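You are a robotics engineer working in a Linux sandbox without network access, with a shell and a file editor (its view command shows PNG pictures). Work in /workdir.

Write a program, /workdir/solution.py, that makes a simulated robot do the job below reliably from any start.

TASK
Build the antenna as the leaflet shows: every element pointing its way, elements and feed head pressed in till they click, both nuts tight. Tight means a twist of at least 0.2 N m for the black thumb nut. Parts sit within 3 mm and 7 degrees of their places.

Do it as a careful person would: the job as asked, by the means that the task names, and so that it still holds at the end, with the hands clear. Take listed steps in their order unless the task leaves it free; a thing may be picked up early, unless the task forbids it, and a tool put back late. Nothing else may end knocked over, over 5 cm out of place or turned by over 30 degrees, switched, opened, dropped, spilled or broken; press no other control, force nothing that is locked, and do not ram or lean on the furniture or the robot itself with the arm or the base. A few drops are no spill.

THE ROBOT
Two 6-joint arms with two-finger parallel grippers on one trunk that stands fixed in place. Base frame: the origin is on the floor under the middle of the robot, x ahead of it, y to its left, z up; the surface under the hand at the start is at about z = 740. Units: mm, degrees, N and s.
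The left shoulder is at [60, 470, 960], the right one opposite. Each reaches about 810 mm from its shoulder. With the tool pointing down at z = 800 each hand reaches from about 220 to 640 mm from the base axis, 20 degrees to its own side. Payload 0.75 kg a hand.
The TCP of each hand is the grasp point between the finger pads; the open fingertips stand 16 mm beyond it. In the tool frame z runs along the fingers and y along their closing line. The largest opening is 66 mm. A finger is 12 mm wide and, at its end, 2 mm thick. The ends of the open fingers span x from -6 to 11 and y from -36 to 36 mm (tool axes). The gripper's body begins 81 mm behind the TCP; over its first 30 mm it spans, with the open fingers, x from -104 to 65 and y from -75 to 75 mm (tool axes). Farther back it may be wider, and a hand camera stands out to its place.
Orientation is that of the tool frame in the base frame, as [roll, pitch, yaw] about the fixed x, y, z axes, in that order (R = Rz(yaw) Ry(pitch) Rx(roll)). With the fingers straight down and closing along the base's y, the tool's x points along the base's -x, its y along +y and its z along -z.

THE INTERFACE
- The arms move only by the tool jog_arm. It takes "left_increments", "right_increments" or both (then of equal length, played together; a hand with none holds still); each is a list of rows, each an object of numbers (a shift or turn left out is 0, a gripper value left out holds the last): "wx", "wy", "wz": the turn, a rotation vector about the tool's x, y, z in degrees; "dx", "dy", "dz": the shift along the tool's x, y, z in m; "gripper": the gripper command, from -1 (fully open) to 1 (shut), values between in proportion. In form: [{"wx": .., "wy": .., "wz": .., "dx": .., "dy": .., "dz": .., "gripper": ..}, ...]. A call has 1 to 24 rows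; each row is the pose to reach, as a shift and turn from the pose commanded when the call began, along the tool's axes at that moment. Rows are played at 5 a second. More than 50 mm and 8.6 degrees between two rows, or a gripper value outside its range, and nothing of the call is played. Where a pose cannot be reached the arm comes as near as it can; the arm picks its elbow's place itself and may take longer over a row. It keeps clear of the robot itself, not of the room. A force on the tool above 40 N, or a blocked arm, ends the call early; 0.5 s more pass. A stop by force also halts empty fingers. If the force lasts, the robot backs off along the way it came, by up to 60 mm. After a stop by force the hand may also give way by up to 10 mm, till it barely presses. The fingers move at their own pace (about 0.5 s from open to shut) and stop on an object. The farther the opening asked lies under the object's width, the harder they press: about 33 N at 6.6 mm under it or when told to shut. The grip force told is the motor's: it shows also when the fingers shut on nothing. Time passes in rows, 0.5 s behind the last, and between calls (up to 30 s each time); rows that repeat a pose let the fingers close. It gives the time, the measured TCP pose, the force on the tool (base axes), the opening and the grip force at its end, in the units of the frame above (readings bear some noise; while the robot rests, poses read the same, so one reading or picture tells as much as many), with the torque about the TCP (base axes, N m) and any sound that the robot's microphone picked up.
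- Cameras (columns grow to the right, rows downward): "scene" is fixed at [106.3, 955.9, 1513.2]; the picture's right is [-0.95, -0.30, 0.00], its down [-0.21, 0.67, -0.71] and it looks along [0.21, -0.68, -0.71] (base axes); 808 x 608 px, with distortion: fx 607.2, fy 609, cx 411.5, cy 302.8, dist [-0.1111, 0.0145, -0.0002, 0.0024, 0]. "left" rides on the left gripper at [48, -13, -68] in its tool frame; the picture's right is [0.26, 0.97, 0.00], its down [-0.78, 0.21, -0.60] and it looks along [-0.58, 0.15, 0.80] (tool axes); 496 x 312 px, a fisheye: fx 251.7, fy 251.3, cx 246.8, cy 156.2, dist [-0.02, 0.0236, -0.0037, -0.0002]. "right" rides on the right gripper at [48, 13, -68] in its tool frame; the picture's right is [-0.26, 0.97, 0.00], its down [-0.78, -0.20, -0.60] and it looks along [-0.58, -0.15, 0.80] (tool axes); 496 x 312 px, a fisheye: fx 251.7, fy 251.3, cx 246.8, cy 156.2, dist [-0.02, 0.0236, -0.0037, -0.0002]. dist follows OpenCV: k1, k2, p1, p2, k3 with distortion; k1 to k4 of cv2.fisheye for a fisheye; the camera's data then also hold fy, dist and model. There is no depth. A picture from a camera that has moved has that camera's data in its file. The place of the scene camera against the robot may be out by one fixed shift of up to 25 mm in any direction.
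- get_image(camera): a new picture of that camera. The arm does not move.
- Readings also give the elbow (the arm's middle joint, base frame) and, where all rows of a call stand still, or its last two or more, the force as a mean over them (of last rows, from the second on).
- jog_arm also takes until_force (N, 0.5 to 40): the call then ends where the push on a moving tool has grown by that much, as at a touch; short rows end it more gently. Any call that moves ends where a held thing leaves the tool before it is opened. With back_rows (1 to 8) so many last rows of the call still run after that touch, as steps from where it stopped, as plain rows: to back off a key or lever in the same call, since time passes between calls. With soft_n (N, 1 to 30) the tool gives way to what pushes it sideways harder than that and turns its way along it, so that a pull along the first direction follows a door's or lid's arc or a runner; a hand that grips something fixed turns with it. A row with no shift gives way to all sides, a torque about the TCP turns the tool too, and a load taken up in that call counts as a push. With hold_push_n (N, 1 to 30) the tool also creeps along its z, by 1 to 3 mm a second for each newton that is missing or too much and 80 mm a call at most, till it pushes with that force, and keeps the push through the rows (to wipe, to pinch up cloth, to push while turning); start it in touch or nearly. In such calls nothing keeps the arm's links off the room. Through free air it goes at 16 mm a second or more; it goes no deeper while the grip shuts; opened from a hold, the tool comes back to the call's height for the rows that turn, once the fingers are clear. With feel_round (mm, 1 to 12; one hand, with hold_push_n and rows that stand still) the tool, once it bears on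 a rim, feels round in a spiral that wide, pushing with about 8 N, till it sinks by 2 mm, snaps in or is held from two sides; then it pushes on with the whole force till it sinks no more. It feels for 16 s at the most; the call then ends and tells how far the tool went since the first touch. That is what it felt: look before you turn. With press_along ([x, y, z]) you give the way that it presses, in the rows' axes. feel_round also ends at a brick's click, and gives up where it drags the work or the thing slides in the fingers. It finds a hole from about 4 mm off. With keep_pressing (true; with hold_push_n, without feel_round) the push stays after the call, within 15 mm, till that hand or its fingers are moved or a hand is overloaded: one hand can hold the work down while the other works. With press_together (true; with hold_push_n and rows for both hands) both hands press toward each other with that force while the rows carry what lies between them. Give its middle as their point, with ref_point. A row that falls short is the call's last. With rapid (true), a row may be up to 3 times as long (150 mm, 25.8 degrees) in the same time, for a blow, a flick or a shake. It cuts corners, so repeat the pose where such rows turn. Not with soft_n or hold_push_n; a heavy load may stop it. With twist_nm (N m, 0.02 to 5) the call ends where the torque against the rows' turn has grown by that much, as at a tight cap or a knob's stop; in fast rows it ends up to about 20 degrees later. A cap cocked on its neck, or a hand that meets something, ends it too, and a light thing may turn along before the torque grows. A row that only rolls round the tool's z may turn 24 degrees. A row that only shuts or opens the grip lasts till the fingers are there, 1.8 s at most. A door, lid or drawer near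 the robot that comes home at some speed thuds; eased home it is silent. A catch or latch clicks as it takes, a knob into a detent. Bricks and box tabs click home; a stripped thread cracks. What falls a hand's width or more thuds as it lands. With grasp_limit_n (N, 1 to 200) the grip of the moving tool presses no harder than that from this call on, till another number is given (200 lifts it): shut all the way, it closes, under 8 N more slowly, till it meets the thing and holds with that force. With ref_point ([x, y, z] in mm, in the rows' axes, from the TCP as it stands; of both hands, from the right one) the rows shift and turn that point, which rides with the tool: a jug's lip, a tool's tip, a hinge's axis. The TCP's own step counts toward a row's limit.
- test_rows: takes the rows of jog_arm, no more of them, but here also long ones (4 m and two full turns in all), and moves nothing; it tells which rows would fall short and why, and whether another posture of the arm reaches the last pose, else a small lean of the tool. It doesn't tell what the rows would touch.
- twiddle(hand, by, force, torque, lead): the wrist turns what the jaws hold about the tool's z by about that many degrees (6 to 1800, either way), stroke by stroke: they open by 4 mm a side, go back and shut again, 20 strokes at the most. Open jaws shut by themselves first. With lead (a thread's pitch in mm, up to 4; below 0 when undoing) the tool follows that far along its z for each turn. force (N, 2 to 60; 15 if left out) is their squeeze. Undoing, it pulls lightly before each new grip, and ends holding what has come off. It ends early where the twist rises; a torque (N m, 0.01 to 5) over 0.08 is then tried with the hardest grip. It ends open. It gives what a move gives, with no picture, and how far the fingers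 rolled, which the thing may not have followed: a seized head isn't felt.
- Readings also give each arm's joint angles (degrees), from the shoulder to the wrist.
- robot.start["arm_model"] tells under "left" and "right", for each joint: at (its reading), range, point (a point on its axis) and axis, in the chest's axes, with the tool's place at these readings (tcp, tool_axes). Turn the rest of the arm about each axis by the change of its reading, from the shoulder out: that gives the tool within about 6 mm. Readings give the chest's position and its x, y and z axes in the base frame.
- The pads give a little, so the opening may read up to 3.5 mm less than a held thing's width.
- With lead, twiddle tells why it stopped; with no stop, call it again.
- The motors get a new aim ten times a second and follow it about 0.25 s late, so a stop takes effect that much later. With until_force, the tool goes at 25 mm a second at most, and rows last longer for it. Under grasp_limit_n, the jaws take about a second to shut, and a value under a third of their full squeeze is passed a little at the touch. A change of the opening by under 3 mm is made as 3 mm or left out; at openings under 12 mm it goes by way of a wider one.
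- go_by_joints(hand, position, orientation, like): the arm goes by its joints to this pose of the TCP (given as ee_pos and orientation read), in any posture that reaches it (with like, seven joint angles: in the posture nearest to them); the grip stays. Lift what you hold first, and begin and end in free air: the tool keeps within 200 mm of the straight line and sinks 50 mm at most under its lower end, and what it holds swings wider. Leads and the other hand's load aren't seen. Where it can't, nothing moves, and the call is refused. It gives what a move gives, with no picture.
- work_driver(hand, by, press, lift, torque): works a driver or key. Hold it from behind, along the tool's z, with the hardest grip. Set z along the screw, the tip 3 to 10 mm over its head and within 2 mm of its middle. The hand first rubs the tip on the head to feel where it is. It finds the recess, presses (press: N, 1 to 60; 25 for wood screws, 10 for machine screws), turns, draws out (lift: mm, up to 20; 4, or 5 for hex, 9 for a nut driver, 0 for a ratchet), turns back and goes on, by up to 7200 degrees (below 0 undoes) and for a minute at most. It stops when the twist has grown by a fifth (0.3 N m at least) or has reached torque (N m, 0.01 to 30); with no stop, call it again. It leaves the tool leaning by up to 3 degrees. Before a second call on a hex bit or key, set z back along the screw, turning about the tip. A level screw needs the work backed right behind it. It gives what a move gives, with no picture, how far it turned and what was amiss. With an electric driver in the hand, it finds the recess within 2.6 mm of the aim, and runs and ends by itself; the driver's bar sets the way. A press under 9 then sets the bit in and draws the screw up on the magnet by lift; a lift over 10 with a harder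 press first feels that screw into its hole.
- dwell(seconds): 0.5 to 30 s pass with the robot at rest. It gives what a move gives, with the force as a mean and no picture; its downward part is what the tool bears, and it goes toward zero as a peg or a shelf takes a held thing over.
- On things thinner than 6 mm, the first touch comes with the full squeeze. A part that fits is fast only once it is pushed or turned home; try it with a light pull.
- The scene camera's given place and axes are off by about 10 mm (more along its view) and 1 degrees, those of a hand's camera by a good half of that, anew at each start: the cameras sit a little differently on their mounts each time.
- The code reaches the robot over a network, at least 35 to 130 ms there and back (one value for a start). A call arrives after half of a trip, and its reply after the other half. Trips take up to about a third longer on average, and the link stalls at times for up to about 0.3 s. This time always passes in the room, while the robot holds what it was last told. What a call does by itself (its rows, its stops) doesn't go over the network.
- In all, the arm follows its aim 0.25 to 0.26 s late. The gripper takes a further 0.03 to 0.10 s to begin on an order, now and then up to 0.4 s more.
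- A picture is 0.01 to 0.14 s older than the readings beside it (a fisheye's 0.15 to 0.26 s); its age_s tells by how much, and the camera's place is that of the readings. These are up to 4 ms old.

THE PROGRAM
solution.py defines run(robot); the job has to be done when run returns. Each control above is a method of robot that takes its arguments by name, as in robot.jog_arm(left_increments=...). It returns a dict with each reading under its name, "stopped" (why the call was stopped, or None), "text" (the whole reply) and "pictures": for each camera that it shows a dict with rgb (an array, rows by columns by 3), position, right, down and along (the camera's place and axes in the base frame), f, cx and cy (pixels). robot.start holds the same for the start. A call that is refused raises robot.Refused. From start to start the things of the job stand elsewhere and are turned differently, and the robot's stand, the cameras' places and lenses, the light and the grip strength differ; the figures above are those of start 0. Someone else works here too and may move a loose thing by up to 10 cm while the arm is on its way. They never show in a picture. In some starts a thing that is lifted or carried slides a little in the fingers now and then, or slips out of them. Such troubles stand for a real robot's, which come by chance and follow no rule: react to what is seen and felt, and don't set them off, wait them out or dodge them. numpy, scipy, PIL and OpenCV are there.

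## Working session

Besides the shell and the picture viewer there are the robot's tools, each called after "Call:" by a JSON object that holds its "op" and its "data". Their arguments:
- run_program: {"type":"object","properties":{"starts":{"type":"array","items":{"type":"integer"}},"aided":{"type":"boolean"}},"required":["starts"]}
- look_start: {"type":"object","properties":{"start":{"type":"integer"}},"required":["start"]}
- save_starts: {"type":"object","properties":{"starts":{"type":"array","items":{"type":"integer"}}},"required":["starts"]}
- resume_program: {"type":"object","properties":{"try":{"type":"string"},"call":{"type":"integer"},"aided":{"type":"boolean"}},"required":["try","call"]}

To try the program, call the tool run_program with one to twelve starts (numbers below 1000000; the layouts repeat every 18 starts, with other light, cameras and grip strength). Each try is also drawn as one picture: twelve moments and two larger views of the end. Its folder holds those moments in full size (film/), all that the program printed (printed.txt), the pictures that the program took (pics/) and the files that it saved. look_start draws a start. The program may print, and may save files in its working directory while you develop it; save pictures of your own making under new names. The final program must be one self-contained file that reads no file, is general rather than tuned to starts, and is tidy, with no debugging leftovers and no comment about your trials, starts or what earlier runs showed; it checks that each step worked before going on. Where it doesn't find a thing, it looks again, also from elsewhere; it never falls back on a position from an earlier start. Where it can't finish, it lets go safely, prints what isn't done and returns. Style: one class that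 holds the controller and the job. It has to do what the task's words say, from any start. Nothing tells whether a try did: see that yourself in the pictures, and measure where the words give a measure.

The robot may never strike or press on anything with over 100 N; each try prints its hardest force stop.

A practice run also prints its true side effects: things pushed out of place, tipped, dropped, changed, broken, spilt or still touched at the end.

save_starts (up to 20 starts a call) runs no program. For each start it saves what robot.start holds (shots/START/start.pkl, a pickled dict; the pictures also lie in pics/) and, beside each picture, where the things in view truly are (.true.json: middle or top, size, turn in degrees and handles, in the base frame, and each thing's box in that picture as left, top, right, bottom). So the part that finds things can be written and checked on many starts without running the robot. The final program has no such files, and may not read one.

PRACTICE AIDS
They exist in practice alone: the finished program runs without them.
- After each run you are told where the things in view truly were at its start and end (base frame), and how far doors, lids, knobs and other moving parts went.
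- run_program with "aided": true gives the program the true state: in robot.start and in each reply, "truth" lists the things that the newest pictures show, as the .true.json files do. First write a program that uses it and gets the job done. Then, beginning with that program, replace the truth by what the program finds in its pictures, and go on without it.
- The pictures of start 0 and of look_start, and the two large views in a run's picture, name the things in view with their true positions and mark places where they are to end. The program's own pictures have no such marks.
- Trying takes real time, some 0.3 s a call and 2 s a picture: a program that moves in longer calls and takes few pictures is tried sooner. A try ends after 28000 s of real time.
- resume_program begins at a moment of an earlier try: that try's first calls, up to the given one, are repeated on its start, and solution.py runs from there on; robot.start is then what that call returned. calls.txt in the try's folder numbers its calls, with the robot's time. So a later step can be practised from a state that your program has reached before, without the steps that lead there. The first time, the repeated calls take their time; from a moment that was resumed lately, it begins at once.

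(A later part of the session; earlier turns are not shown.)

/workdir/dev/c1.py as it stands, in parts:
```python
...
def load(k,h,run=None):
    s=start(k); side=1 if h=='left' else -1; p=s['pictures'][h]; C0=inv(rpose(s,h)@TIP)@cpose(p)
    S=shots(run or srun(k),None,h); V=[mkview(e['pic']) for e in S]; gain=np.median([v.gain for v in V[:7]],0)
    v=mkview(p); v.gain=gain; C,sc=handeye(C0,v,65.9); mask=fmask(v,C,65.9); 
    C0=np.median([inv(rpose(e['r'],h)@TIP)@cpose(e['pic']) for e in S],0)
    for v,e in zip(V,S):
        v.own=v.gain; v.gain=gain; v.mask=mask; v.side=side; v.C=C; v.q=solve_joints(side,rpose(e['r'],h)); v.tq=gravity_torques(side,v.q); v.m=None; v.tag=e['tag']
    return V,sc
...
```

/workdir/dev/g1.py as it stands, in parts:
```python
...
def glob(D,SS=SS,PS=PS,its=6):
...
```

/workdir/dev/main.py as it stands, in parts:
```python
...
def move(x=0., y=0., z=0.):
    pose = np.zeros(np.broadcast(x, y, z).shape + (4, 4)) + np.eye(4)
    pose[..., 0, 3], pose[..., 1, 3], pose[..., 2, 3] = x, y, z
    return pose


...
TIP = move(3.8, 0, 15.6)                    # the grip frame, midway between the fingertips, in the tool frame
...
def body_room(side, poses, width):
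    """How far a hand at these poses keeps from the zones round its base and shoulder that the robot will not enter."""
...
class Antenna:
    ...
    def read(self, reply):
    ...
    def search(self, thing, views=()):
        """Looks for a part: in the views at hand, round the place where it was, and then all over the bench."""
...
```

```bash
cd /workdir; echo 134; sed -n '1p;257,276p;412,493p' runs/055_start134/notes.txt | grep -v tracej | cut -c1-260; echo 188; sed -n '1p;210,218p' runs/055_start188/notes.txt | cut -c1-300
```

```text
134
[506.5, 311.8, 810.0, 0.0, 0.0, -0.3] [16, 8] ['rack', 'rack', 'holder', 'tray', 'tray', 'rest'] missing []
   site [-0.1, 0.7, -0.1, -0.0, -0.0, 0.0] sc 0.67/312
   #957 jog_arm hold_p=9 feel_r=3 the right went: [-1.4, -3.7, -6.6] | stopped in row 5 (right hand): sank
   feel [-0.1, 0.1, 20.0, -0.1, 0.2, 29.8] -> [-0.2, -0.4, 5.8, 2.4, -1.2, 30.2] False 24.1
  v121 inspect [-0.6, 0.1, -0.2, 0.0, -0.1, 0.0] sc 0.92/52
   stroke left 13 32.0
   #1111 jog_arm twist_=0.15 stopped in row 9 (left hand): the torque grew by the amount asked
   #1127 jog_arm stopped in row 2 (left hand): the force on the tool passed its limit at 40 N (the readings are from after the stop)
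!! the left arm was stopped: stopped in row 2 (left hand): the force on the tool passed its limit at 40 N (the readings are from after the stop); the commanded pose is now the measured one
   stroke left 13 32.0
   #1132 jog_arm twist_=0.15 stopped in row 2 (left hand): the torque grew by the amount asked
   #1149 jog_arm stopped in row 2 (left hand): the force on the tool passed its limit at 40 N (the readings are from after the stop)
!! the left arm was stopped: stopped in row 2 (left hand): the force on the tool passed its limit at 40 N (the readings are from after the stop); the commanded pose is now the measured one
   stroke left 13 32.0
   #1154 jog_arm twist_=0.15 stopped in row 2 (left hand): the torque grew by the amount asked
   #1169 jog_arm stopped in row 2 (left hand): the force on the tool passed its limit at 40 N (the readings are from after the stop)
!! the left arm was stopped: stopped in row 2 (left hand): the force on the tool passed its limit at 40 N (the readings are from after the stop); the commanded pose is now the measured one
   stroke left 13 32.0
   #1177 jog_arm twist_=0.15 stopped in row 2 (left hand): the torque grew by the amount asked
   wring True idle 0.06 [0.39] 24.8
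   tight h -0.3
  v167 confirm True [-0.1, -0.3, 0.1, 0.5, 0.0, -0.0] head 0.0 flat 0.67/50 free 0.69 last 0.67/50
  v168 confirm True [0.0, 0.3, 0.0, -0.0, 0.0, 0.0] head -0.0 flat 0.64/115 free 0.65 last 0.67/64
   #1600 jog_arm left hand out of reach, approached as far as the arm can: row 2 (row 2: the arm would meet the robot's body; short by 9.0 mm and 0.0 degrees)
   #1601 jog_arm left hand out of reach, approached as far as the arm can: row 1 (row 1: the arm would meet the robot's body; short by 11.0 mm and 1.0 degrees)
   #1602 jog_arm left hand out of reach, approached as far as the arm can: row 1 (row 1: the arm would meet the robot's body; short by 12.0 mm and 1.0 degrees)
   #1603 jog_arm left hand out of reach, approached as far as the arm can: row 1 (row 1: the arm would meet the robot's body; short by 13.0 mm and 1.0 degrees)
   settle False 4 [ 1.3 26.4 39.7] [-1.9, -1.8, 1.9]
     trace [-30.   8. 150. -82.  27. 137.] [-0.7, 9.0, 12.7] [-0.9, 8.7, 11.6] [-0.8, 8.4, 11.7] [-0.7, 8.2, 11.7] [1.3, 26.4, 39.7]
!! the left hand missed the white feed head
 #1606 route white feed head19 24.7 l w8 p[2.6, 0.0, -18.5] z[0.87, 0.0, 0.5] y[-0.0, -1.0, 0.0] r w22 p[2.0, 0.0, -3.5] z[0.5, 0.0, -0.87] y[0.0, 1.0, 0.0] 
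  v169 confirm True [-0.1, 0.1, 0.3, -0.1, -0.0, 0.0] head 0.1 flat 0.75/52 free 0.76 last 0.75/52
  v170 confirm True [-0.7, -0.1, -0.4, 0.1, 8.0, -0.5] head -0.3 flat 0.70/132 free 0.78 last 0.79/82
   #1615 jog_arm left hand out of reach, approached as far as the arm can: row 3 (row 3: the arm would meet the robot's body; short by 5.0 mm and 0.0 degrees)
   #1616 jog_arm left hand out of reach, approached as far as the arm can: row 1 (row 1: the arm would meet the robot's body; short by 5.0 mm and 0.0 degrees)
   #1617 jog_arm left hand out of reach, approached as far as the arm can: row 1 (row 1: the arm would meet the robot's body; short by 7.0 mm and 1.0 degrees)
   #1618 jog_arm left hand out of reach, approached as far as the arm can: row 1 (row 1: the arm would meet the robot's body; short by 7.0 mm and 1.0 degrees)
   settle False 4 [ 4.4  9.1 17. ] [-0.6, -1.2, 0.8]
     trace [-38.  12. 144. -62.  20. -68.] [-0.7, 3.4, 5.8] [-0.5, 3.2, 5.8] [-0.3, 3.0, 5.8] [-0.2, 2.9, 5.9] [4.4, 9.1, 17.0]
!! the left hand missed the white feed head
 #1621 route white feed head19 23.7 l w22 p[-2.9, 0.0, -0.8] z[0.97, 0.0, 0.26] y[0.0, 1.0, 0.0] r w22 p[0.0, 0.0, 0.0] z[-0.0, -0.26, -0.97] y[-1.0, 0.0, 0.0] 
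  v171 confirm True [-0.3, 0.2, -1.3, -1.2, -2.2, -3.2] head -0.0 flat 0.57/50 free 0.67 last 0.67/53
  v172 confirm True [0.8, 0.0, 1.3, 2.0, -5.9, 3.6] head 0.3 flat 0.64/131 free 0.67 last 0.69/81
  #1634 grip left 21.0 moved [0.2, -0.1, 0.0, 0.0, 0.1, 0.0]
 #1635 route white feed head19 14.8 l w22 p[-2.7, 0.0, 0.1] z[0.96, 0.0, 0.26] y[0.0, 1.0, 0.0] r w22 p[0.0, 0.8, 2.9] z[-0.0, -0.26, -0.97] y[-1.0, 0.0, 0.0] 
  v173 load other [-0.0, -0.2, -0.2, -0.1, 0.7, 0.5] sc 0.70/57 
  #1645 grip right 21.0 moved [0.2, -1.0, 0.2, 0.1, -0.0, -0.0]
 #1649 route white feed head19 3.7 r w22 p[0.0, 0.2, 2.7] z[-0.0, -0.26, -0.97] y[-1.0, 0.0, 0.0] 
  v174 load own [0.1, 0.4, -0.2, -1.3, 0.1, -0.1] sc 0.92/52 
   site [-0.0, 0.4, 0.3, -0.2, 0.0, 0.1] sc 0.56/164
  v175 load own [0.1, 0.1, -0.2, -0.2, 0.1, -0.1] sc 0.93/52 
   site [0.1, 0.5, 0.6, -0.2, 0.0, 0.1] sc 0.57/155
   settle True 12 [-0.5 -0.5 -1.1] [0.1, 0.2, 0.1]
     trace [  48.   57.   30.  -10.   84. -132.] [1.2, 0.4, 0.2] [1.1, -0.2, -0.7] [-0.4, -0.8, -0.7] [-0.1, 0.4, -2.5] [0.5, 0.7, 5.3] [1.2, -2.1, -1.6] [1.7, -0.4, -2.6] [-1.2, -0.9, -6.6] [-1.2, -0.7, -3.1] [-1.4, 0.9, -0.1] [-1.1, 1.1, 1.1] [2.0, 0.3, 8.0]
   #1673 jog_arm hold_p=12 feel_r=3 the right went: [-1.2, -2.6, -7.1] | stopped in row 5 (right hand): sank
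   feel [-0.4, -0.5, 17.4, 0.2, 0.1, 90.1] -> [0.6, -3.0, 4.9, 0.7, -4.3, 90.2] False 20.6
   press held calls 2 [-0.5  0.  -0.1] no [4,6,16][3,4,21]
   #1686 jog_arm until_=38 stopped in row 3 (right hand): the force on the tool passed its limit at 40 N (the readings are from after the stop)
   press thumb calls 4 [-2.7  2.8  3.1] no [6,8,19][-1,1,20][-3,-4,25][-6,-7,-2]
!! the right arm cannot reach that far
 #1688 route white feed head19 4.9 r w22 p[2.0, 0.0, -3.5] z[0.5, 0.0, -0.87] y[0.0, -1.0, 0.0] 
  v176 confirm True [-0.8, 0.3, 0.2, 0.0, -0.1, 0.5] head 96.9 flat 0.90/48 free 0.96 last 0.91/48
  v177 confirm True [-1.1, 0.9, 4.3, -2.9, 0.7, -0.1] head 101.0 flat 0.74/116 free 0.88 last 0.87/66
  #1702 grip right 21.0 moved [0.3, 0.0, -0.2, -0.1, 0.0, -0.1]
  v177 unplug tilt [0.7 2.9]
 #1704 route white feed head19 1.9 r w22 p[2.7, 0.0, -3.5] z[0.5, 0.0, -0.87] y[0.0, -1.0, 0.0] 
  v178 load own [0.2, -0.0, -0.7, -0.0, -1.8, -0.0] sc 0.80/65 
   site [0.1, 0.6, 0.0, 0.0, -0.0, -0.0] sc 0.64/24
  v179 load own [0.0, 0.1, -0.3, -0.0, -0.6, -0.1] sc 0.83/65 
   site [0.1, 0.6, 0.0, 0.0, 0.0, -0.0] sc 0.72/28
   #1723 jog_arm hold_p=12 feel_r=3 the right went: [-2.5, -5.3, -7.8] | stopped in row 5 (right hand): sank
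   feel [0.2, 0.3, 19.3, -0.0, 0.1, 90.3] -> [-0.2, -2.3, 6.3, 0.9, -1.9, 89.8] False 21.0
   press held calls 2 [-0.4 -0.1 -1.1] no [10,7,15][4,2,18]
   #1738 jog_arm until_=38 stopped in row 3 (right hand): the force on the tool passed its limit at 40 N (the readings are from after the stop)
   press thumb calls 4 [1.8 2.6 6.5] no [0,-1,14][0,-1,22][12,8,33][-5,-3,-1]
!! the white feed head did not snap in
 #1741 route white feed head19 5.0 r w22 p[2.0, 0.0, -3.5] z[0.5, 0.0, -0.87] y[0.0, 1.0, 0.0] 
  v180 confirm True [0.9, -1.1, 2.7, 0.1, 0.1, -1.4] head 98.8 flat 0.76/48 free 0.79 last 0.76/48
  v181 confirm True [-1.8, 0.3, 0.8, 0.0, 0.0, 0.3] head 99.6 flat 0.69/119 free 0.76 last 0.69/71
  #1752 grip right 21.0 moved [-0.5, -0.1, 0.1, -0.0, 0.0, 0.2]
  v181 unplug tilt [ 0. -0.]
 #1754 route white feed head19 2.0 r w22 p[1.9, 0.0, -3.8] z[0.5, 0.0, -0.87] y[0.0, 1.0, 0.0] 
  v182 load own [0.5, -0.1, 0.7, 0.1, -0.7, 0.0] sc 0.32/71 
  v184 examine [-0.4, -0.0, -6.7, -2.3, -5.7, -0.7] firm True merits [-9, -8, -10, -5, -18, -19] best 0.67/80 44
!! the white feed head has shifted in the right hand
 #1766 route white feed head19 1.7 r w22 p[2.5, -0.1, 2.6] z[0.41, 0.04, -0.91] y[-0.0, 1.0, 0.0] 
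  v185 load own [1.4, 0.1, 0.8, 0.1, -1.3, -0.1] sc 0.51/73 ex
   site [0.1, 0.6, -0.1, -0.0, -0.0, 0.1] sc 0.86/134
  v186 load own [-0.1, -0.1, 0.1, 0.0, 0.0, 0.0] sc 0.47/73 ex
   site [0.2, 0.8, 0.0, 0.0, -0.0, 0.1] sc 0.88/167
   settle True 11 [ 0.2  0.1 -0.2] [0.1, -0.2, 0.0]
     trace [ 49.  48.  49. -17.  66.  54.] [-2.2, 0.5, -5.5] [-2.1, 0.6, -5.1] [1.5, -0.1, 3.7] [-1.1, -0.4, 0.4] [-0.5, 0.6, 1.8] [0.8, -0.0, 2.6] [1.4, 0.1, 2.3] [0.6, -1.0, -1.9] [-0.9, 0.5, 0.2] [0.9, 1.9, 1.9] [0.5, 0.5, 0.2] [0.2, 0.1, -0.2]
   #1789 jog_arm hold_p=12 feel_r=3 the right went: [1.2, -2.1, -7.9] | stopped in row 5 (right hand): sank
   feel [0.2, 0.1, 18.3, 0.1, -0.2, 0.0] -> [2.2, -2.3, 4.5, -0.9, -0.2, -0.4] False 21.0
   press held calls 2 [-0.  0.  4.] no [4,6,15][8,10,22]
   #1804 jog_arm until_=38 heard: snap
   press thumb calls 2 [-2.1 -1.3 -5.2] SNAP [4,6,20][10,11,27]
  v188 inspect [0.5, -1.9, 0.6, 0.5, 0.1, 0.0] sc 0.74/113
== ck 1813 step 17 white feed head t=3370 real=3427 cpu=226 view=188
188
[506.9, 312.4, 810.0, 0.0, 0.0, -0.2] [16, 8] ['rack', 'rack', 'holder', 'tray', 'tray', 'rest'] missing []
   wring True idle 0.05 [0.14, 0.19, 0.19, 0.18, 0.24, 0.27, 0.22, 0.15, 0.07, 0.17, 0.21, 0.3] 23.8
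   tight h -0.0
== ck 828 step 9 black nut t=1773 real=1761 cpu=195 view=108
 #828 route black nut17 14.1 r w25 p[2.7, -0.7, -1.3] z[0.68, -0.18, -0.71] y[0.3, 1.0, -0.0] 
  v109 confirm True [1.0, -0.5, -0.7, 0.0, -0.0, 0.6] head -0.1 flat 0.92/44 free 0.92 last 0.92/44
  search black nut17 ...
  search black nut17 [656.6, 2.7, 748.7, 0.0, -0.0, -0.3]
  v111 confirm False [72.8, 26.5, 0.3, 0.0, 0.0, -61.3] head 0.2 flat 0.00/0 free 0.87 last 0.87/65
 #838 route black nut17 70.0 
```

```bash
cd /workdir; export OMP_NUM_THREADS=1 OPENBLAS_NUM_THREADS=1; for r in runs/04[0-4]_start* runs/055*; do [ -f $r/notes.txt ] && echo $(basename $r | sed 's/_start/:/') L$(( ${r##*start} % 18 )) $(grep "stroke" $r/notes.txt | awk '{printf "%s%s/%d ",substr($2,1,1),$3,$4}'); done | sort -k2,2V | awk '{if($2!=l){printf "\n%s: ",$2;l=$2}; $2=""; printf "[%s] ",$0}' | cut -c1-200; cd dev; cat > w2.py <<'E'
from main import *
import pickle,sys
np.set_printoptions(suppress=True,linewidth=170)
def log(r):
    L=[]
    with open(f'/workdir/runs/{r}/log.pkl','rb') as f:
        while True:
            try: L.append(pickle.load(f))
            except EOFError: return L
if __name__=='__main__':
  for r in sys.argv[1:]:
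    print('==',r); last=0
    for n,name,who,k,R in log(r):
        if who=='follow' and False: pass
    L=log(r)
    idx=[i for i,e in enumerate(L) if 'twist_nm' in e[3] and e[4]['stopped']]
    for i in idx:
        side='left' if 'left_increments' in L[i][3] else 'right'
        print('-- stop at',L[i][0],side)
        for n,name,who,k,R in L[i:i+22]:
            if R[side+'_finger_force']<5: continue
            T=move(*R[side+'_ee_pos']); T[:3,:3]=Rotation.from_euler('xyz',R[side+'_orientation'],degrees=True).as_matrix()
            p=(T@TIP@move(z=-5))[:3,3]; F=np.array(R[side+'_contact_force']); M=np.array(R[side+'_moment'])
            Mn=M+np.cross(T[:3,3]-p,F)/1000
            yaw=np.degrees(np.arctan2(T[1,1],T[0,1]))
            print(n,'yaw %.1f'%yaw,'p',p.round(1),'F',F.round(),'Mz %.2f nut %.2f  Mtool %.2f'%(M[2],Mn[2],-M@T[:3,2]),R[side+'_gripper_width'],R[side+'_finger_force'],'tw' if 'twist_nm' in k else '')
E
python3 w2.py 055_start188 | head -60
```

```text
L0: [041:108 ] [042:108 ] [044:126  l23/0 l23/0] 
L1: [044:109  l23/0 l23/0] 
L2: [044:110  l23/0 l23/0] [055:146  l23/0 l23/0] 
L3: [044:111  l23/0 l23/0] 
L4: [044:112  l23/0 l23/0] 
L5: [044:113  l23/0 l23/0] 
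L6: [040:78  l23/0 l23/0] [041:78 ] [042:6 ] [042:78 ] [043:6 ] [043:78 ] [044:114  l23/0 l23/0 l23/0] 
L7: [040:115  l23/0 r23/0] 
L8: [040:116  l23/0 l13/32] [055:134  l23/0 l13/32 l13/32 l13/32 l13/32] [055:152  l23/0 r13/32 r13/32] [055:170  l23/0 l13/32] [055:188  l23/0] 
L9: [040:99 ] [044:117  l23/0 l23/0] 
L10: [040:100  l23/0 l23/0] [044:118 ] 
L11: [040:101  l23/0 r23/0] [044:119  l23/0 r23/0] 
L12: [040:102  l23/0 l23/0] [044:120  l23/1 l23/1] 
L13: [040:103  l23/0 l23/0] [042:103 ] [044:121  l23/0 l23/0] 
L14: [040:104  l23/0 l23/0] 
L15: [040:105  l23/0 r23/0] 
L16: [040:106  l23/0 l23/0] 
L17: [040:107  l23/0 l23/0] 
== 055_start188
-- stop at 805 left
805 yaw -67.3 p [503.7 318.3 859.8] F [-1. -0.  3.] Mz -0.10 nut -0.10  Mtool -0.09 23.8 33.2 tw
810 yaw 88.5 p [496.6 317.  861.4] F [-3.  2.  0.] Mz 0.00 nut 0.01  Mtool -0.01 25.0 33.5 
811 yaw 86.7 p [496.7 317.1 861.4] F [-2.  1.  4.] Mz 0.14 nut 0.14  Mtool 0.14 25.0 33.3 
812 yaw 84.2 p [496.6 317.3 861.4] F [-3.  1.  2.] Mz 0.19 nut 0.19  Mtool 0.20 25.0 33.4 
813 yaw 81.7 p [496.7 317.4 861.3] F [-1. -0.  4.] Mz 0.19 nut 0.19  Mtool 0.20 25.0 33.0 
814 yaw 79.5 p [496.8 317.6 861.3] F [ 3. -1.  7.] Mz 0.18 nut 0.18  Mtool 0.18 25.0 32.7 
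815 yaw 77.3 p [496.8 317.6 861.3] F [-2.  1.  4.] Mz 0.24 nut 0.24  Mtool 0.24 25.0 33.4 
816 yaw 74.8 p [496.8 317.8 861.2] F [ 2. -1.  7.] Mz 0.27 nut 0.27  Mtool 0.27 24.6 33.2 
817 yaw 72.3 p [496.5 318.1 861.3] F [-4.  1.  3.] Mz 0.22 nut 0.22  Mtool 0.22 24.6 32.9 
818 yaw 69.3 p [496.9 317.9 860.8] F [-2.  1.  5.] Mz 0.15 nut 0.15  Mtool 0.16 24.6 34.0 
819 yaw 66.7 p [496.7 318.3 860.9] F [-3.  1.  0.] Mz 0.07 nut 0.07  Mtool 0.08 24.2 33.0 
820 yaw 64.3 p [496.8 318.3 860.8] F [-2.  0.  2.] Mz 0.17 nut 0.17  Mtool 0.18 23.8 32.6 
821 yaw 61.9 p [497.1 318.4 860.6] F [ 0. -1.  7.] Mz 0.21 nut 0.21  Mtool 0.22 23.8 33.4 
822 yaw 60.0 p [496.9 318.5 860.7] F [-2.  1.  2.] Mz 0.30 nut 0.30  Mtool 0.30 23.8 33.3 
```

```bash
cd /workdir/dev; export OMP_NUM_THREADS=1 OPENBLAS_NUM_THREADS=1; python3 w2.py 055_start134 | sed -n '/stop at 1111/,/stop at 1154/p'; python3 w2.py 055_start152 | sed -n '/stop at 1057/,$p';  python3 w2.py 055_start170 | tail -14; grep -h wring ../runs/04[04]*/notes.txt ../runs/055*/notes.txt | python3 -c "
import sys,re
o=[]
for l in sys.stdin:
    m=re.search(r'wring (\w+) idle (\S+) (\[.*\])',l); v=eval(m[3]); o.append((m[1][0],round(max(v)-float(m[2]),2)))
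print(sorted(o))"
```

```text
-- stop at 1111 left
1111 yaw 45.2 p [503.3   4.8 857.1] F [-2.  3. -2.] Mz -0.17 nut -0.17  Mtool 0.01 23.8 31.1 tw
1116 yaw 89.7 p [503.7   8.  861.6] F [-6.  8.  0.] Mz -0.12 nut -0.14  Mtool -0.04 24.5 30.6 
1117 yaw 87.0 p [504.4   7.8 861.2] F [ 2. -6.  3.] Mz 0.12 nut 0.13  Mtool -0.01 24.5 30.9 
1118 yaw 84.6 p [505.    7.8 861. ] F [ 4. -7.  3.] Mz 0.11 nut 0.13  Mtool -0.02 24.1 30.8 
1119 yaw 82.3 p [505.4   7.6 861. ] F [ 4. -8.  3.] Mz 0.25 nut 0.27  Mtool 0.04 24.1 31.1 
1120 yaw 79.8 p [505.5   7.5 860.7] F [ 5. -9.  2.] Mz 0.24 nut 0.26  Mtool 0.06 23.8 30.9 
1121 yaw 77.6 p [505.4   7.4 860.6] F [  6. -10.   2.] Mz 0.29 nut 0.31  Mtool 0.09 23.8 30.8 
1122 yaw 75.2 p [505.2   7.6 860.5] F [ 12. -15.  -1.] Mz 0.23 nut 0.26  Mtool 0.10 23.8 30.8 
1123 yaw 72.9 p [505.    7.6 860.1] F [ 14. -17.  -1.] Mz 0.24 nut 0.28  Mtool 0.15 23.8 31.1 
1124 yaw 70.5 p [504.8   7.6 860. ] F [ 17. -20.  -4.] Mz 0.26 nut 0.30  Mtool 0.16 23.8 31.3 
1125 yaw 68.2 p [504.4   7.7 860. ] F [ 20. -23.  -5.] Mz 0.38 nut 0.43  Mtool 0.21 24.1 30.9 
1126 yaw 66.0 p [503.9   7.9 859.8] F [ 26. -28.  -6.] Mz 0.34 nut 0.39  Mtool 0.21 24.1 31.0 
1127 yaw 64.7 p [503.9   7.5 859.5] F [ 1.  0. -5.] Mz -0.07 nut -0.07  Mtool -0.13 24.1 30.9 
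1131 yaw 89.7 p [504.    7.8 863.6] F [-4.  4.  4.] Mz 0.06 nut 0.05  Mtool -0.01 24.8 31.0 
1132 yaw 88.2 p [504.    8.  863.6] F [-2.  5. -5.] Mz -0.25 nut -0.26  Mtool -0.14 24.8 30.8 tw
-- stop at 1132 left
1132 yaw 88.2 p [504.    8.  863.6] F [-2.  5. -5.] Mz -0.25 nut -0.26  Mtool -0.14 24.8 30.8 tw
1138 yaw 90.9 p [503.5   8.  861. ] F [-6.  9. -1.] Mz -0.06 nut -0.08  Mtool 0.03 24.8 30.4 
1139 yaw 89.1 p [503.8   7.9 860.5] F [ 3. -7.  3.] Mz 0.28 nut 0.30  Mtool 0.25 24.8 30.9 
1140 yaw 86.4 p [504.3   7.9 860.2] F [ 4. -8.  1.] Mz 0.27 nut 0.29  Mtool 0.20 24.8 31.0 
1141 yaw 83.7 p [504.8   7.5 860.2] F [ 5. -8.  2.] Mz 0.34 nut 0.36  Mtool 0.19 24.8 30.4 
1142 yaw 81.3 p [505.1   7.5 860. ] F [  6. -10.  -0.] Mz 0.34 nut 0.36  Mtool 0.20 24.8 31.0 
1143 yaw 78.8 p [505.2   7.4 859.7] F [ 6. -9.  0.] Mz 0.23 nut 0.25  Mtool 0.11 24.8 31.1 
1144 yaw 76.0 p [505.1   7.5 859.6] F [  9. -10.  -0.] Mz 0.15 nut 0.17  Mtool 0.07 24.5 30.2 
1145 yaw 72.9 p [504.4   7.7 859.3] F [ 12. -15.  -1.] Mz 0.14 nut 0.17  Mtool -0.01 24.1 30.3 
1146 yaw 70.8 p [504.    7.9 859.2] F [ 14. -19.  -2.] Mz 0.19 nut 0.23  Mtool 0.05 24.1 29.3 
1147 yaw 68.8 p [503.6   7.9 859.1] F [ 18. -21.  -3.] Mz 0.11 nut 0.15  Mtool 0.08 24.1 29.0 
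1148 yaw 66.5 p [503.    8.1 859.2] F [ 23. -27.  -5.] Mz 0.23 nut 0.28  Mtool 0.15 23.8 28.3 
1149 yaw 64.8 p [503.    7.9 859. ] F [ 2.  0. -4.] Mz -0.11 nut -0.11  Mtool -0.02 24.1 28.7 
1153 yaw 89.6 p [504.    7.8 862.7] F [-5.  6.  4.] Mz 0.08 nut 0.06  Mtool -0.06 24.8 31.3 
-- stop at 1154 left
-- stop at 1057 right
1057 yaw 154.0 p [501.    0.7 863.4] F [-4. -1. -6.] Mz -0.22 nut -0.23  Mtool -0.07 24.8 33.3 tw
1061 yaw -177.4 p [501.1   0.4 862.1] F [ 0. -2.  6.] Mz -0.01 nut -0.01  Mtool 0.02 24.7 32.6 
1062 yaw -179.4 p [501.1   0.8 861.9] F [7. 4. 2.] Mz 0.23 nut 0.25  Mtool 0.12 24.6 33.8 
1063 yaw 177.8 p [501.3   1.3 861.7] F [7. 5. 2.] Mz 0.17 nut 0.19  Mtool 0.11 24.3 33.2 
1064 yaw 175.4 p [501.4   1.8 861.6] F [6. 4. 2.] Mz 0.18 nut 0.19  Mtool 0.12 24.2 33.0 
1065 yaw 173.0 p [501.5   2.  861.6] F [9. 7. 1.] Mz 0.27 nut 0.29  Mtool 0.08 24.1 33.0 
1066 yaw 170.4 p [501.4   1.8 861.6] F [9. 9. 1.] Mz 0.30 nut 0.32  Mtool 0.12 23.9 32.4 
1067 yaw 168.0 p [501.3   1.6 861.6] F [10. 10. -1.] Mz 0.27 nut 0.29  Mtool 0.06 23.9 33.0 
1068 yaw 165.7 p [501.4   1.6 861.6] F [11. 12. -1.] Mz 0.34 nut 0.36  Mtool 0.17 23.9 32.5 
1069 yaw 163.8 p [501.2   1.3 861.8] F [12. 13. -4.] Mz 0.27 nut 0.29  Mtool 0.24 23.9 33.1 
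1070 yaw 161.3 p [501.2   1.2 861.8] F [16. 17. -5.] Mz 0.25 nut 0.27  Mtool 0.19 23.9 33.3 
1071 yaw 159.4 p [500.9   0.7 861.7] F [22. 23. -7.] Mz 0.29 nut 0.32  Mtool 0.25 23.9 32.6 
1072 yaw 157.5 p [500.9   0.5 861.8] F [ 0.  1. -7.] Mz -0.08 nut -0.08  Mtool -0.02 24.1 32.8 
1076 yaw -177.9 p [501.3   0.8 863.1] F [-10. -10.   2.] Mz -0.13 nut -0.15  Mtool 0.01 24.8 33.3 
1077 yaw 179.7 p [501.    1.9 863. ] F [-4. -2. -7.] Mz -0.27 nut -0.28  Mtool -0.16 24.7 33.3 tw
-- stop at 1077 right
1077 yaw 179.7 p [501.    1.9 863. ] F [-4. -2. -7.] Mz -0.27 nut -0.28  Mtool -0.16 24.7 33.3 tw
1082 yaw -177.7 p [501.3   0.4 863.6] F [-10.  -7.   1.] Mz 0.02 nut -0.00  Mtool -0.01 24.8 33.4 
1083 yaw -179.7 p [501.2   0.7 863.4] F [5. 3. 3.] Mz 0.26 nut 0.27  Mtool 0.15 24.7 33.1 
1084 yaw 178.0 p [501.1   1.1 863.3] F [6. 3. 3.] Mz 0.24 nut 0.25  Mtool 0.12 24.6 32.8 
1085 yaw 175.2 p [501.1   1.9 863.5] F [5. 5. 3.] Mz 0.23 nut 0.24  Mtool 0.10 24.4 31.8 
1086 yaw 172.9 p [501.2   2.3 863.4] F [7. 6. 2.] Mz 0.17 nut 0.18  Mtool 0.17 24.2 31.3 
1087 yaw 170.3 p [501.4   2.4 863.3] F [10.  8.  2.] Mz 0.23 nut 0.25  Mtool 0.09 24.1 30.6 
1088 yaw 167.9 p [501.3   2.  863.3] F [10. 10. -1.] Mz 0.27 nut 0.29  Mtool 0.13 23.9 29.9 
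1089 yaw 165.9 p [501.1   1.8 863.2] F [12. 11. -0.] Mz 0.29 nut 0.31  Mtool 0.25 23.9 30.1 
1090 yaw 163.6 p [501.1   1.7 863.3] F [12. 13. -2.] Mz 0.26 nut 0.28  Mtool 0.18 23.9 29.4 
1091 yaw 161.1 p [501.1   0.9 863.2] F [18. 18. -4.] Mz 0.21 nut 0.23  Mtool 0.23 23.9 30.1 
1092 yaw 159.2 p [500.9   0.7 863.2] F [21. 22. -7.] Mz 0.28 nut 0.31  Mtool 0.28 24.1 29.9 
1093 yaw 157.0 p [500.6   0.5 863.5] F [27. 28. -8.] Mz 0.41 nut 0.44  Mtool 0.30 24.1 31.2 
875 yaw 72.0 p [495.4 318.4 860.1] F [-1.  1.  6.] Mz 0.25 nut 0.25  Mtool 0.25 23.8 28.6 
876 yaw 69.7 p [495.4 318.6 860. ] F [1. 0. 9.] Mz 0.31 nut 0.31  Mtool 0.31 23.8 29.1 
877 yaw 67.3 p [495.5 318.7 860. ] F [-3.  1.  7.] Mz 0.28 nut 0.28  Mtool 0.28 23.8 29.1 
878 yaw 64.6 p [495.6 318.9 860. ] F [-1.  0.  7.] Mz 0.35 nut 0.35  Mtool 0.35 23.8 29.1 
-- stop at 1094 left
1094 yaw 39.9 p [501.3   6.4 858.4] F [-2.  1.  1.] Mz -0.04 nut -0.04  Mtool 0.03 24.1 28.6 tw
1099 yaw 89.9 p [503.7   8.  860.3] F [ 2. -4.  7.] Mz 0.05 nut 0.06  Mtool -0.06 24.1 29.0 
1100 yaw 87.5 p [504.   8. 860.] F [ 7. -9.  2.] Mz 0.17 nut 0.19  Mtool 0.03 24.1 28.9 
1101 yaw 85.4 p [504.6   7.8 859.5] F [ 7. -9.  2.] Mz 0.30 nut 0.32  Mtool 0.14 24.1 29.0 
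1102 yaw 82.9 p [504.8   7.7 859.3] F [ 6. -9.  3.] Mz 0.29 nut 0.31  Mtool 0.17 24.1 29.3 
1103 yaw 80.4 p [504.9   7.7 859.1] F [ 6. -7. -0.] Mz 0.30 nut 0.32  Mtool 0.26 23.8 29.0 
1104 yaw 78.0 p [504.6   7.7 859. ] F [  8. -11.  -0.] Mz 0.31 nut 0.33  Mtool 0.16 23.8 28.9 
1105 yaw 75.8 p [504.5   7.7 858.8] F [ 10. -13.  -1.] Mz 0.33 nut 0.36  Mtool 0.29 23.8 29.2 
1106 yaw 73.2 p [504.3   7.8 858.6] F [ 13. -16.  -2.] Mz 0.40 nut 0.43  Mtool 0.22 24.1 29.3 
[('T', 0.25), ('T', 0.25), ('T', 0.27), ('T', 0.28), ('T', 0.28), ('T', 0.28), ('T', 0.29), ('T', 0.29), ('T', 0.29), ('T', 0.3), ('T', 0.3), ('T', 0.3), ('T', 0.3), ('T', 0.3), ('T', 0.3), ('T', 0.3), ('T', 0.31), ('T', 0.31), ('T', 0.31), ('T', 0.31), ('T', 0.31), ('T', 0.31), ('T', 0.31), ('T', 0.31), ('T', 0.31), ('T', 0.31), ('T', 0.31), ('T', 0.31), ('T', 0.31), ('T', 0.32), ('T', 0.32), ('T', 0.32), ('T', 0.32), ('T', 0.32), ('T', 0.32), ('T', 0.33), ('T', 0.33), ('T', 0.33), ('T', 0.33), ('T', 0.33), ('T', 0.33), ('T', 0.33), ('T', 0.33), ('T', 0.33), ('T', 0.34), ('T', 0.34), ('T', 0.34), ('T', 0.35), ('T', 0.35), ('T', 0.35), ('T', 0.35), ('T', 0.36), ('T', 0.37)]
```

```bash
cd /workdir/dev; export OMP_NUM_THREADS=1 OPENBLAS_NUM_THREADS=1; cat > w3.py <<'E'
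from w2 import *
import glob,re,os
for d in sorted(glob.glob('/workdir/runs/0[345]*_start*')):
    if not os.path.exists(d+'/notes.txt') or not os.path.exists(d+'/log.pkl'): continue
    ev={int(m[1]):(m[2],m[3]) for m in re.finditer(r"#(\d+) jog_arm.*?(left|right) hand out of reach.*meet the robot's body; short by (\S+) mm",open(d+'/notes.txt').read())}
    L=log(os.path.basename(d))
    low=[]
    for n,name,who,k,R in L:
        for side,s in (('left',1),('right',-1)):
            if side+'_increments' not in k: continue
            T=move(*R[side+'_ee_pos']); T[:3,:3]=Rotation.from_euler('xyz',R[side+'_orientation'],degrees=True).as_matrix()
            if T[0,3]>380 and n not in ev: continue
            room=body_room(s,(T@TIP)[None],R[side+'_gripper_width'])[0]
            if n in ev and n-1 not in ev: print(os.path.basename(d),n,ev[n],'room %.1f'%room,T[:3,3].round(),np.round(R[side+'_orientation']),R[side+'_gripper_width'])
            elif n not in ev and room<8: low.append(round(room,1))
    if low: print('   ',os.path.basename(d),'free with',sorted(low)[:6])
E
python3 w3.py
```

```text
    035_start50 free with [np.float64(3.3), np.float64(4.1), np.float64(4.5), np.float64(5.0)]
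    036_start55 free with [np.float64(3.0), np.float64(3.4), np.float64(3.6)]
036_start59 759 ('left', '4.0') room 0.4 [ 202. -131.  760.] [173.  44.  36.] 34.8
    036_start59 free with [np.float64(0.2), np.float64(0.2), np.float64(0.4), np.float64(0.4), np.float64(0.4), np.float64(6.2)]
    036_start61 free with [np.float64(1.1), np.float64(1.3), np.float64(1.7), np.float64(1.7), np.float64(2.1), np.float64(2.2)]
    036_start65 free with [np.float64(3.9)]
    040_start104 free with [np.float64(3.8), np.float64(4.2), np.float64(6.5)]
    040_start105 free with [np.float64(5.4), np.float64(5.4), np.float64(5.9), np.float64(6.4), np.float64(6.4), np.float64(7.7)]
    040_start115 free with [np.float64(1.6), np.float64(1.8), np.float64(1.8), np.float64(2.6)]
    040_start116 free with [np.float64(3.7), np.float64(4.1), np.float64(4.4)]
    040_start78 free with [np.float64(4.8), np.float64(5.3)]
    044_start112 free with [np.float64(7.9), np.float64(7.9)]
044_start113 767 ('left', '4.0') room 24.7 [232. 162. 810.] [180.  -0.  88.] 28.8
    044_start113 free with [np.float64(5.2), np.float64(5.5), np.float64(6.4), np.float64(6.5), np.float64(7.0)]
055_start134 1600 ('left', '9.0') room 3.1 [244. 234. 778.] [-179.   31.   86.] 17.5
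055_start134 1615 ('left', '5.0') room 3.0 [243. 236. 771.] [178. -22. -94.] 17.5
    055_start134 free with [np.float64(0.9), np.float64(1.5), np.float64(2.4), np.float64(2.5), np.float64(3.7), np.float64(3.7)]
055_start152 1440 ('left', '3.0') room 1.8 [243. 228. 766.] [-178.   14.   87.] 17.3
    055_start152 free with [np.float64(1.4), np.float64(1.6), np.float64(1.9), np.float64(3.3), np.float64(3.5)]
    055_start170 free with [np.float64(1.7), np.float64(2.2), np.float64(2.7), np.float64(3.2)]
```

```bash
cd /workdir/dev; cat off.py dbg.py | head -90; ls ../runs/055_start188/ck ../runs/055_start152/ck | tr '\n' ' '; ls ../runs/055_start188/views | wc -l; cat ../src/c_models.py | sed -n '1,135p'
```

```text
from devrun import *
import glob
def rdir(run): return glob.glob(f'/workdir/runs/{run}*')[0]
def load(run,n=None):
    d=rdir(run); n=n or max(int(os.path.basename(p)[:-4]) for p in glob.glob(d+'/ck/*.pkl'))
    return restore(Antenna.__new__(Antenna),f'{d}/ck/{n}.pkl')
def mk(c,d,repose=False):
    v=Record(**d); v.image=v.image.astype('f4'); v.mask=np.full(v.image.shape[:2],1e9,'f4'); P=v.pose; c.pose_view(v)
    if not repose: v.pose=P
    return v
def view(c,run,n,repose=False): return mk(c,pickle.load(open(f'{rdir(run)}/views/{n}.pkl','rb')),repose)
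def sviews(c,run): return [mk(c,d) for d in pickle.load(open(rdir(run)+'/survey.pkl','rb'))]
def at(c,v):
    for n,P in v.things:
        if n<len(c.things): c.things[n].pose=P
def over(c,v,s=2,things=None):
    im=canvas(v,s)
    for t in things or c.things:
        if t.pose is not None and t.number: draw(im,v,t.shape,t.pose,c.screens(t),pitch=3)
    return im
import sys,pickle; sys.path.insert(0,'/workdir/dev')
from main import *
from mont import mont
np.set_printoptions(precision=2,suppress=True,linewidth=200)
def rpose(r,h):
    P=move(*r[h+'_ee_pos']); P[:3,:3]=Rotation.from_euler('xyz',r[h+'_orientation'],degrees=True).as_matrix(); return P
def cpose(p):
    U,_,V=np.linalg.svd(np.array([p['right'],p['down'],p['along']]).T); P=move(*p['position']); P[:3,:3]=U@V; return P
def mkview(p,pose=None):
    im=p['rgb'].astype('f4'); g=1/np.median(im[:70].reshape(-1,3),0)
    return Record(image=im,gain=g,dist=np.array(p['dist']),focal=np.array([p['f'],p['fy']]),centre=np.array([p['cx'],p['cy']]),pose=cpose(p) if pose is None else pose,mask=np.full(im.shape[:2],1e9))
def canvas(v,s=3,gamma=.8): return cv2.resize((255*(np.asarray(v.image)/255.)**gamma).astype('u1'),None,fx=s,fy=s,interpolation=cv2.INTER_CUBIC)
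def draw(im,v,shape,P,screens=(),col=(255,0,255),pitch=2):
    s=im.shape[1]/v.image.shape[1]; f=edge_points(v,shape,P,screens,pitch)
    for u,c in zip(f.pixels,f.crease): cv2.circle(im,tuple(((u+.5)*s-.5).round().astype(int).tolist()),1 if s>2.5 else 0,(0,255,255) if c else col,-1)
    return f
def wire(im,v,shape,P,col=(255,0,255)):
    s=im.shape[1]/v.image.shape[1]; L=inv(v.pose)@P
    for e in shape.edges:
        q=apply(L,np.linspace(e[:3],e[3:6],12)); q=q[q[:,2]>2]
        if len(q)>1: cv2.polylines(im,[((project(v,q)+.5)*s-.5).round().astype('i4')],False,col,1)
def crop(im,v,pt,r):
    s=im.shape[1]/v.image.shape[1]; u=((project(v,apply(inv(v.pose),[pt]))[0]+.5)*s).tolist()
    return cv2.getRectSubPix(im,(int(2*r),int(2*r)),(round(u[0])-.5,round(u[1])-.5))
def shots(run,tag=None,cam=None):
    return [e for e in pickle.load(open(f'/workdir/runs/{run}/log.pkl','rb')) if e['kind']=='shot' and tag in(None,e['tag']) and cam in(None,e['cam'])]
def srun(k): return ('007' if k<9 else '008')+f'_start{k}'
def start(k): return pickle.load(open(f'/workdir/shots/{k}/start.pkl','rb'))
../runs/055_start152/ck: 103.pkl 1099.pkl 1160.pkl 1207.pkl 1254.pkl 1323.pkl 1378.pkl 1425.pkl 294.pkl 353.pkl 411.pkl 485.pkl 557.pkl 635.pkl 671.pkl 704.pkl 750.pkl 887.pkl  ../runs/055_start188/ck: 103.pkl 292.pkl 354.pkl 418.pkl 489.pkl 535.pkl 599.pkl 632.pkl 663.pkl 696.pkl 828.pkl 111

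# ---------------------------------------------------------------- the kit
# A boom's frame lies on its top face at the red end's stud, with y toward the red end.
# The frame of any other part lies in the middle of its body, with a peg pointing down and a rod along x.

TABLE, BOOM_TOP = 740., 810.
FLOOR = TABLE - BOOM_TOP
BENCH = ((-275, 260), (-730, 400))           # where things may lie, from the red end's stud
SOCKETS = (39., 96., 147., 193., 235., 275.)     # from the red end's stud
FAR_STUD, FEED_SOCKET, STUD_TOP = 312., 349., 57.
NUT_WIDTH, NUT_HEIGHT, TIGHT = 25.6, 17., .2
THREAD = 6.                                  # how high a nut stands before it is screwed down
LENGTHS = (159, 134, 113, 96, 81, 69)
BOOM = box((-10, 10), (-364, 16), (-20, 0))
BANDS = np.array([(0, side * 9.5 - place, 0) for place in SOCKETS for side in (1, -1)])


def boom_marks(sockets):
    marks = []
    for place in sockets:
        marks += outline(square(4, .05) - [0, place, 0], 'black')
    for place, colour in zip(SOCKETS, COLOURS):
        for side, (offset, away) in itertools.product((1, -1), ((7, -1), (12, 1))):
            corners = np.array([(-10.05, 0, -18), (-10.05, 0, .05), (10.05, 0, .05), (10.05, 0, -18)])
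            corners[:, 1] = side * offset - place
            marks += [(a, b, (0, side * away, 0), colour) for a, b in zip(corners, corners[1:])]
    return marks


def lower_boom():
    studs = [(barrel(2.9, (0, STUD_TOP), 12) - [0, place, 0], 'metal') for place in (0, FAR_STUD)]
    return make_shape([(BOOM, 'metal')] + studs, boom_marks(SOCKETS))


def upper_boom():
    marks = boom_marks(SOCKETS + (FEED_SOCKET,))
    for place, height in itertools.product((0, FAR_STUD), (.05, -20.05)):
        marks += outline(ring(3.4, height, 8) - [0, place, 0], 'black')
    shape = make_shape([(BOOM, 'metal')], marks)
    faces = BANDS.reshape(-1, 2, 1, 3) + [(0, 0, 0), (10, 0, -9), (-10, 0, -9)]
    shape.patches = list(zip(faces.reshape(-1, 6, 3), COLOURS))
    return shape


def base_plate():
    return make_shape([(box((-35, 35), (-312, -12), (FLOOR, FLOOR + 8)), 'black')], spacing=6)


def stand():
    solids = [(barrel(8, (16, 36), 12)[:, [0, 2, 1]] - [0, 0, 10], 'metal')]
    solids += [(box((-12, 12), (-12 - place, 12 - place), (FLOOR + 8, -20)), 'metal') for place in (68, 252)]
    solids += [(box((-10, 10), (-10 - place, 10 - place), (FLOOR, FLOOR + 5)), 'metal') for place in (2, 322)]
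    return make_shape(solids)


def robot_base():
    """The front of the slab that the arms stand on, and their shoulders."""
    shoulders = [barrel(radius, heights) + [60, 470 * side, 0] for side in (1, -1)
                 for radius, heights in ((105, (826, 845)), (80, (845, 1030)))]
    return make_shape([(corners, 'black') for corners in shoulders + [box((130, 168), (-600, 600), (770, 826))]], spacing=10)


def element(colour):
    end = LENGTHS[COLOURS.index(colour)] - 9
    return make_shape([(bevelled((9, 9, 8), 1.4), colour), (box((-3.9, 3.9), (-3.9, 3.9), (-20, -8)), 'metal'),
                       (barrel(4, (9, end - 12), 12)[:, ::-1], 'metal'), (barrel(4.7, (end - 12, end), 12)[:, ::-1], colour)])


def feed_head():
    """Its shaded sides are no brighter than the bench, so its outline is treated like that of bare metal."""
    shape = make_shape([(bevelled((11, 11, 11), 2.5), 'metal'), (box((-3.9, 3.9), (-3.9, 3.9), (-25, -11)), 'metal')],
                       outline(ring(4.1, 11.8, 12), 'brass'))
    shape.patches = [(shape.patches[0][0], 'white'), shape.patches[1], (ring(2, 11.8, 4), 'brass')]
    return shape


def bore(end):
    """The marks of a hole for a stud, on the faces at a height and at its negative."""
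    return [mark for side in (1, -1) for mark in outline(ring(3.4, side * (end + .05), 8), 'black')]


def spacer(paint):
    return make_shape([(barrel(10, (-10, 10), 24), paint)], bore(10))


def thumb_nut():
    top = NUT_HEIGHT / 2
    return make_shape([(barrel(NUT_WIDTH / 2, (top - 11, top), 24), 'black'), (barrel(8, (-top, top - 11)), 'black')],
                      bore(top), dark=True)


def slab(width, length, height, along=0.):
    return box((-width / 2, width / 2), (along - length / 2, along + length / 2), (-height, 0))


def fixtures():
    """The other things on the bench: shape (with its frame on its top face), paint, height and number."""
    def holes(places):
        return [mark for x, y in places for mark in outline(square(4, .05) + [x, y, 0], 'black')]
    rack = make_shape([(slab(80, 150, 22), 'white')], holes(itertools.product((-20, 20), (-50, 0, 50))))
    holder = make_shape([(slab(40, 40, 18), 'white')], holes([(0, 0)]))
    tray = make_shape([(slab(48, 120, 8), 'wood')])
    rest = make_shape([(slab(12, 188, 8), 'wood'), (slab(48, 12, 8, 100), 'wood'), (slab(48, 12, 8, -100), 'wood')])
    return dict(rack=(rack, 'white', 22, 2), holder=(holder, 'white', 18, 1), tray=(tray, 'wood', 8, 2),
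                rest=(rest, 'wood', 8, 1))


def leaflet():
    """The leaning board, with its frame in the middle of its lower edge."""
    return make_shape([(apply(turn('y', 30), box((0, 3), (-210, 210), (0, 300))), 'white')], spacing=8)


# ---------------------------------------------------------------- the gripper, in the frame midway between its fingertips

FINGER = {0: ((-4.9, 0), (4.9, 0), (4.9, 1.9), (-4.9, 1.9)), 53: ((-24.2, 5.3), (19, 3), (15.5, 25), (-15.5, 25)),
          63: ((-30, 6.4), (23, 3), (23.5, 22), (20, 29), (-30, 24)), 80: ((-28, 8), (23, 5), (23, 29), (-28, 24)),
          90: ((-22, 8), (17, 5), (17, 29), (-22, 26))}


def finger_solid(side, width, depths):
    """A finger between some of its cross sections."""
    return np.array([(x, side * (width / 2 + y), -depth) for depth in depths for x, y in FINGER[depth]])


def finger_outline(width):
    """The edges of the open fingers that the hand's own camera sees against the bench."""
    marks = []
    for side in (-1, 1):
        def corner(x, y, depth):
            return np.array([x, side * (width / 2 - .18 + y), -depth])
        marks += [(corner(-4.2, 0, 0), corner(4.2, 0, 0), (0, -side, .3), 'black'),
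                  (corner(-5.26, .1, 1), corner(-19.42, 4.04, 40), (0, -side, 0), 'black'),
                  (corner(5.19, 2.53, 1.5), corner(9.65, 12.46, 24), (1, 0, .5), 'black')]
    return make_shape([], marks)
```

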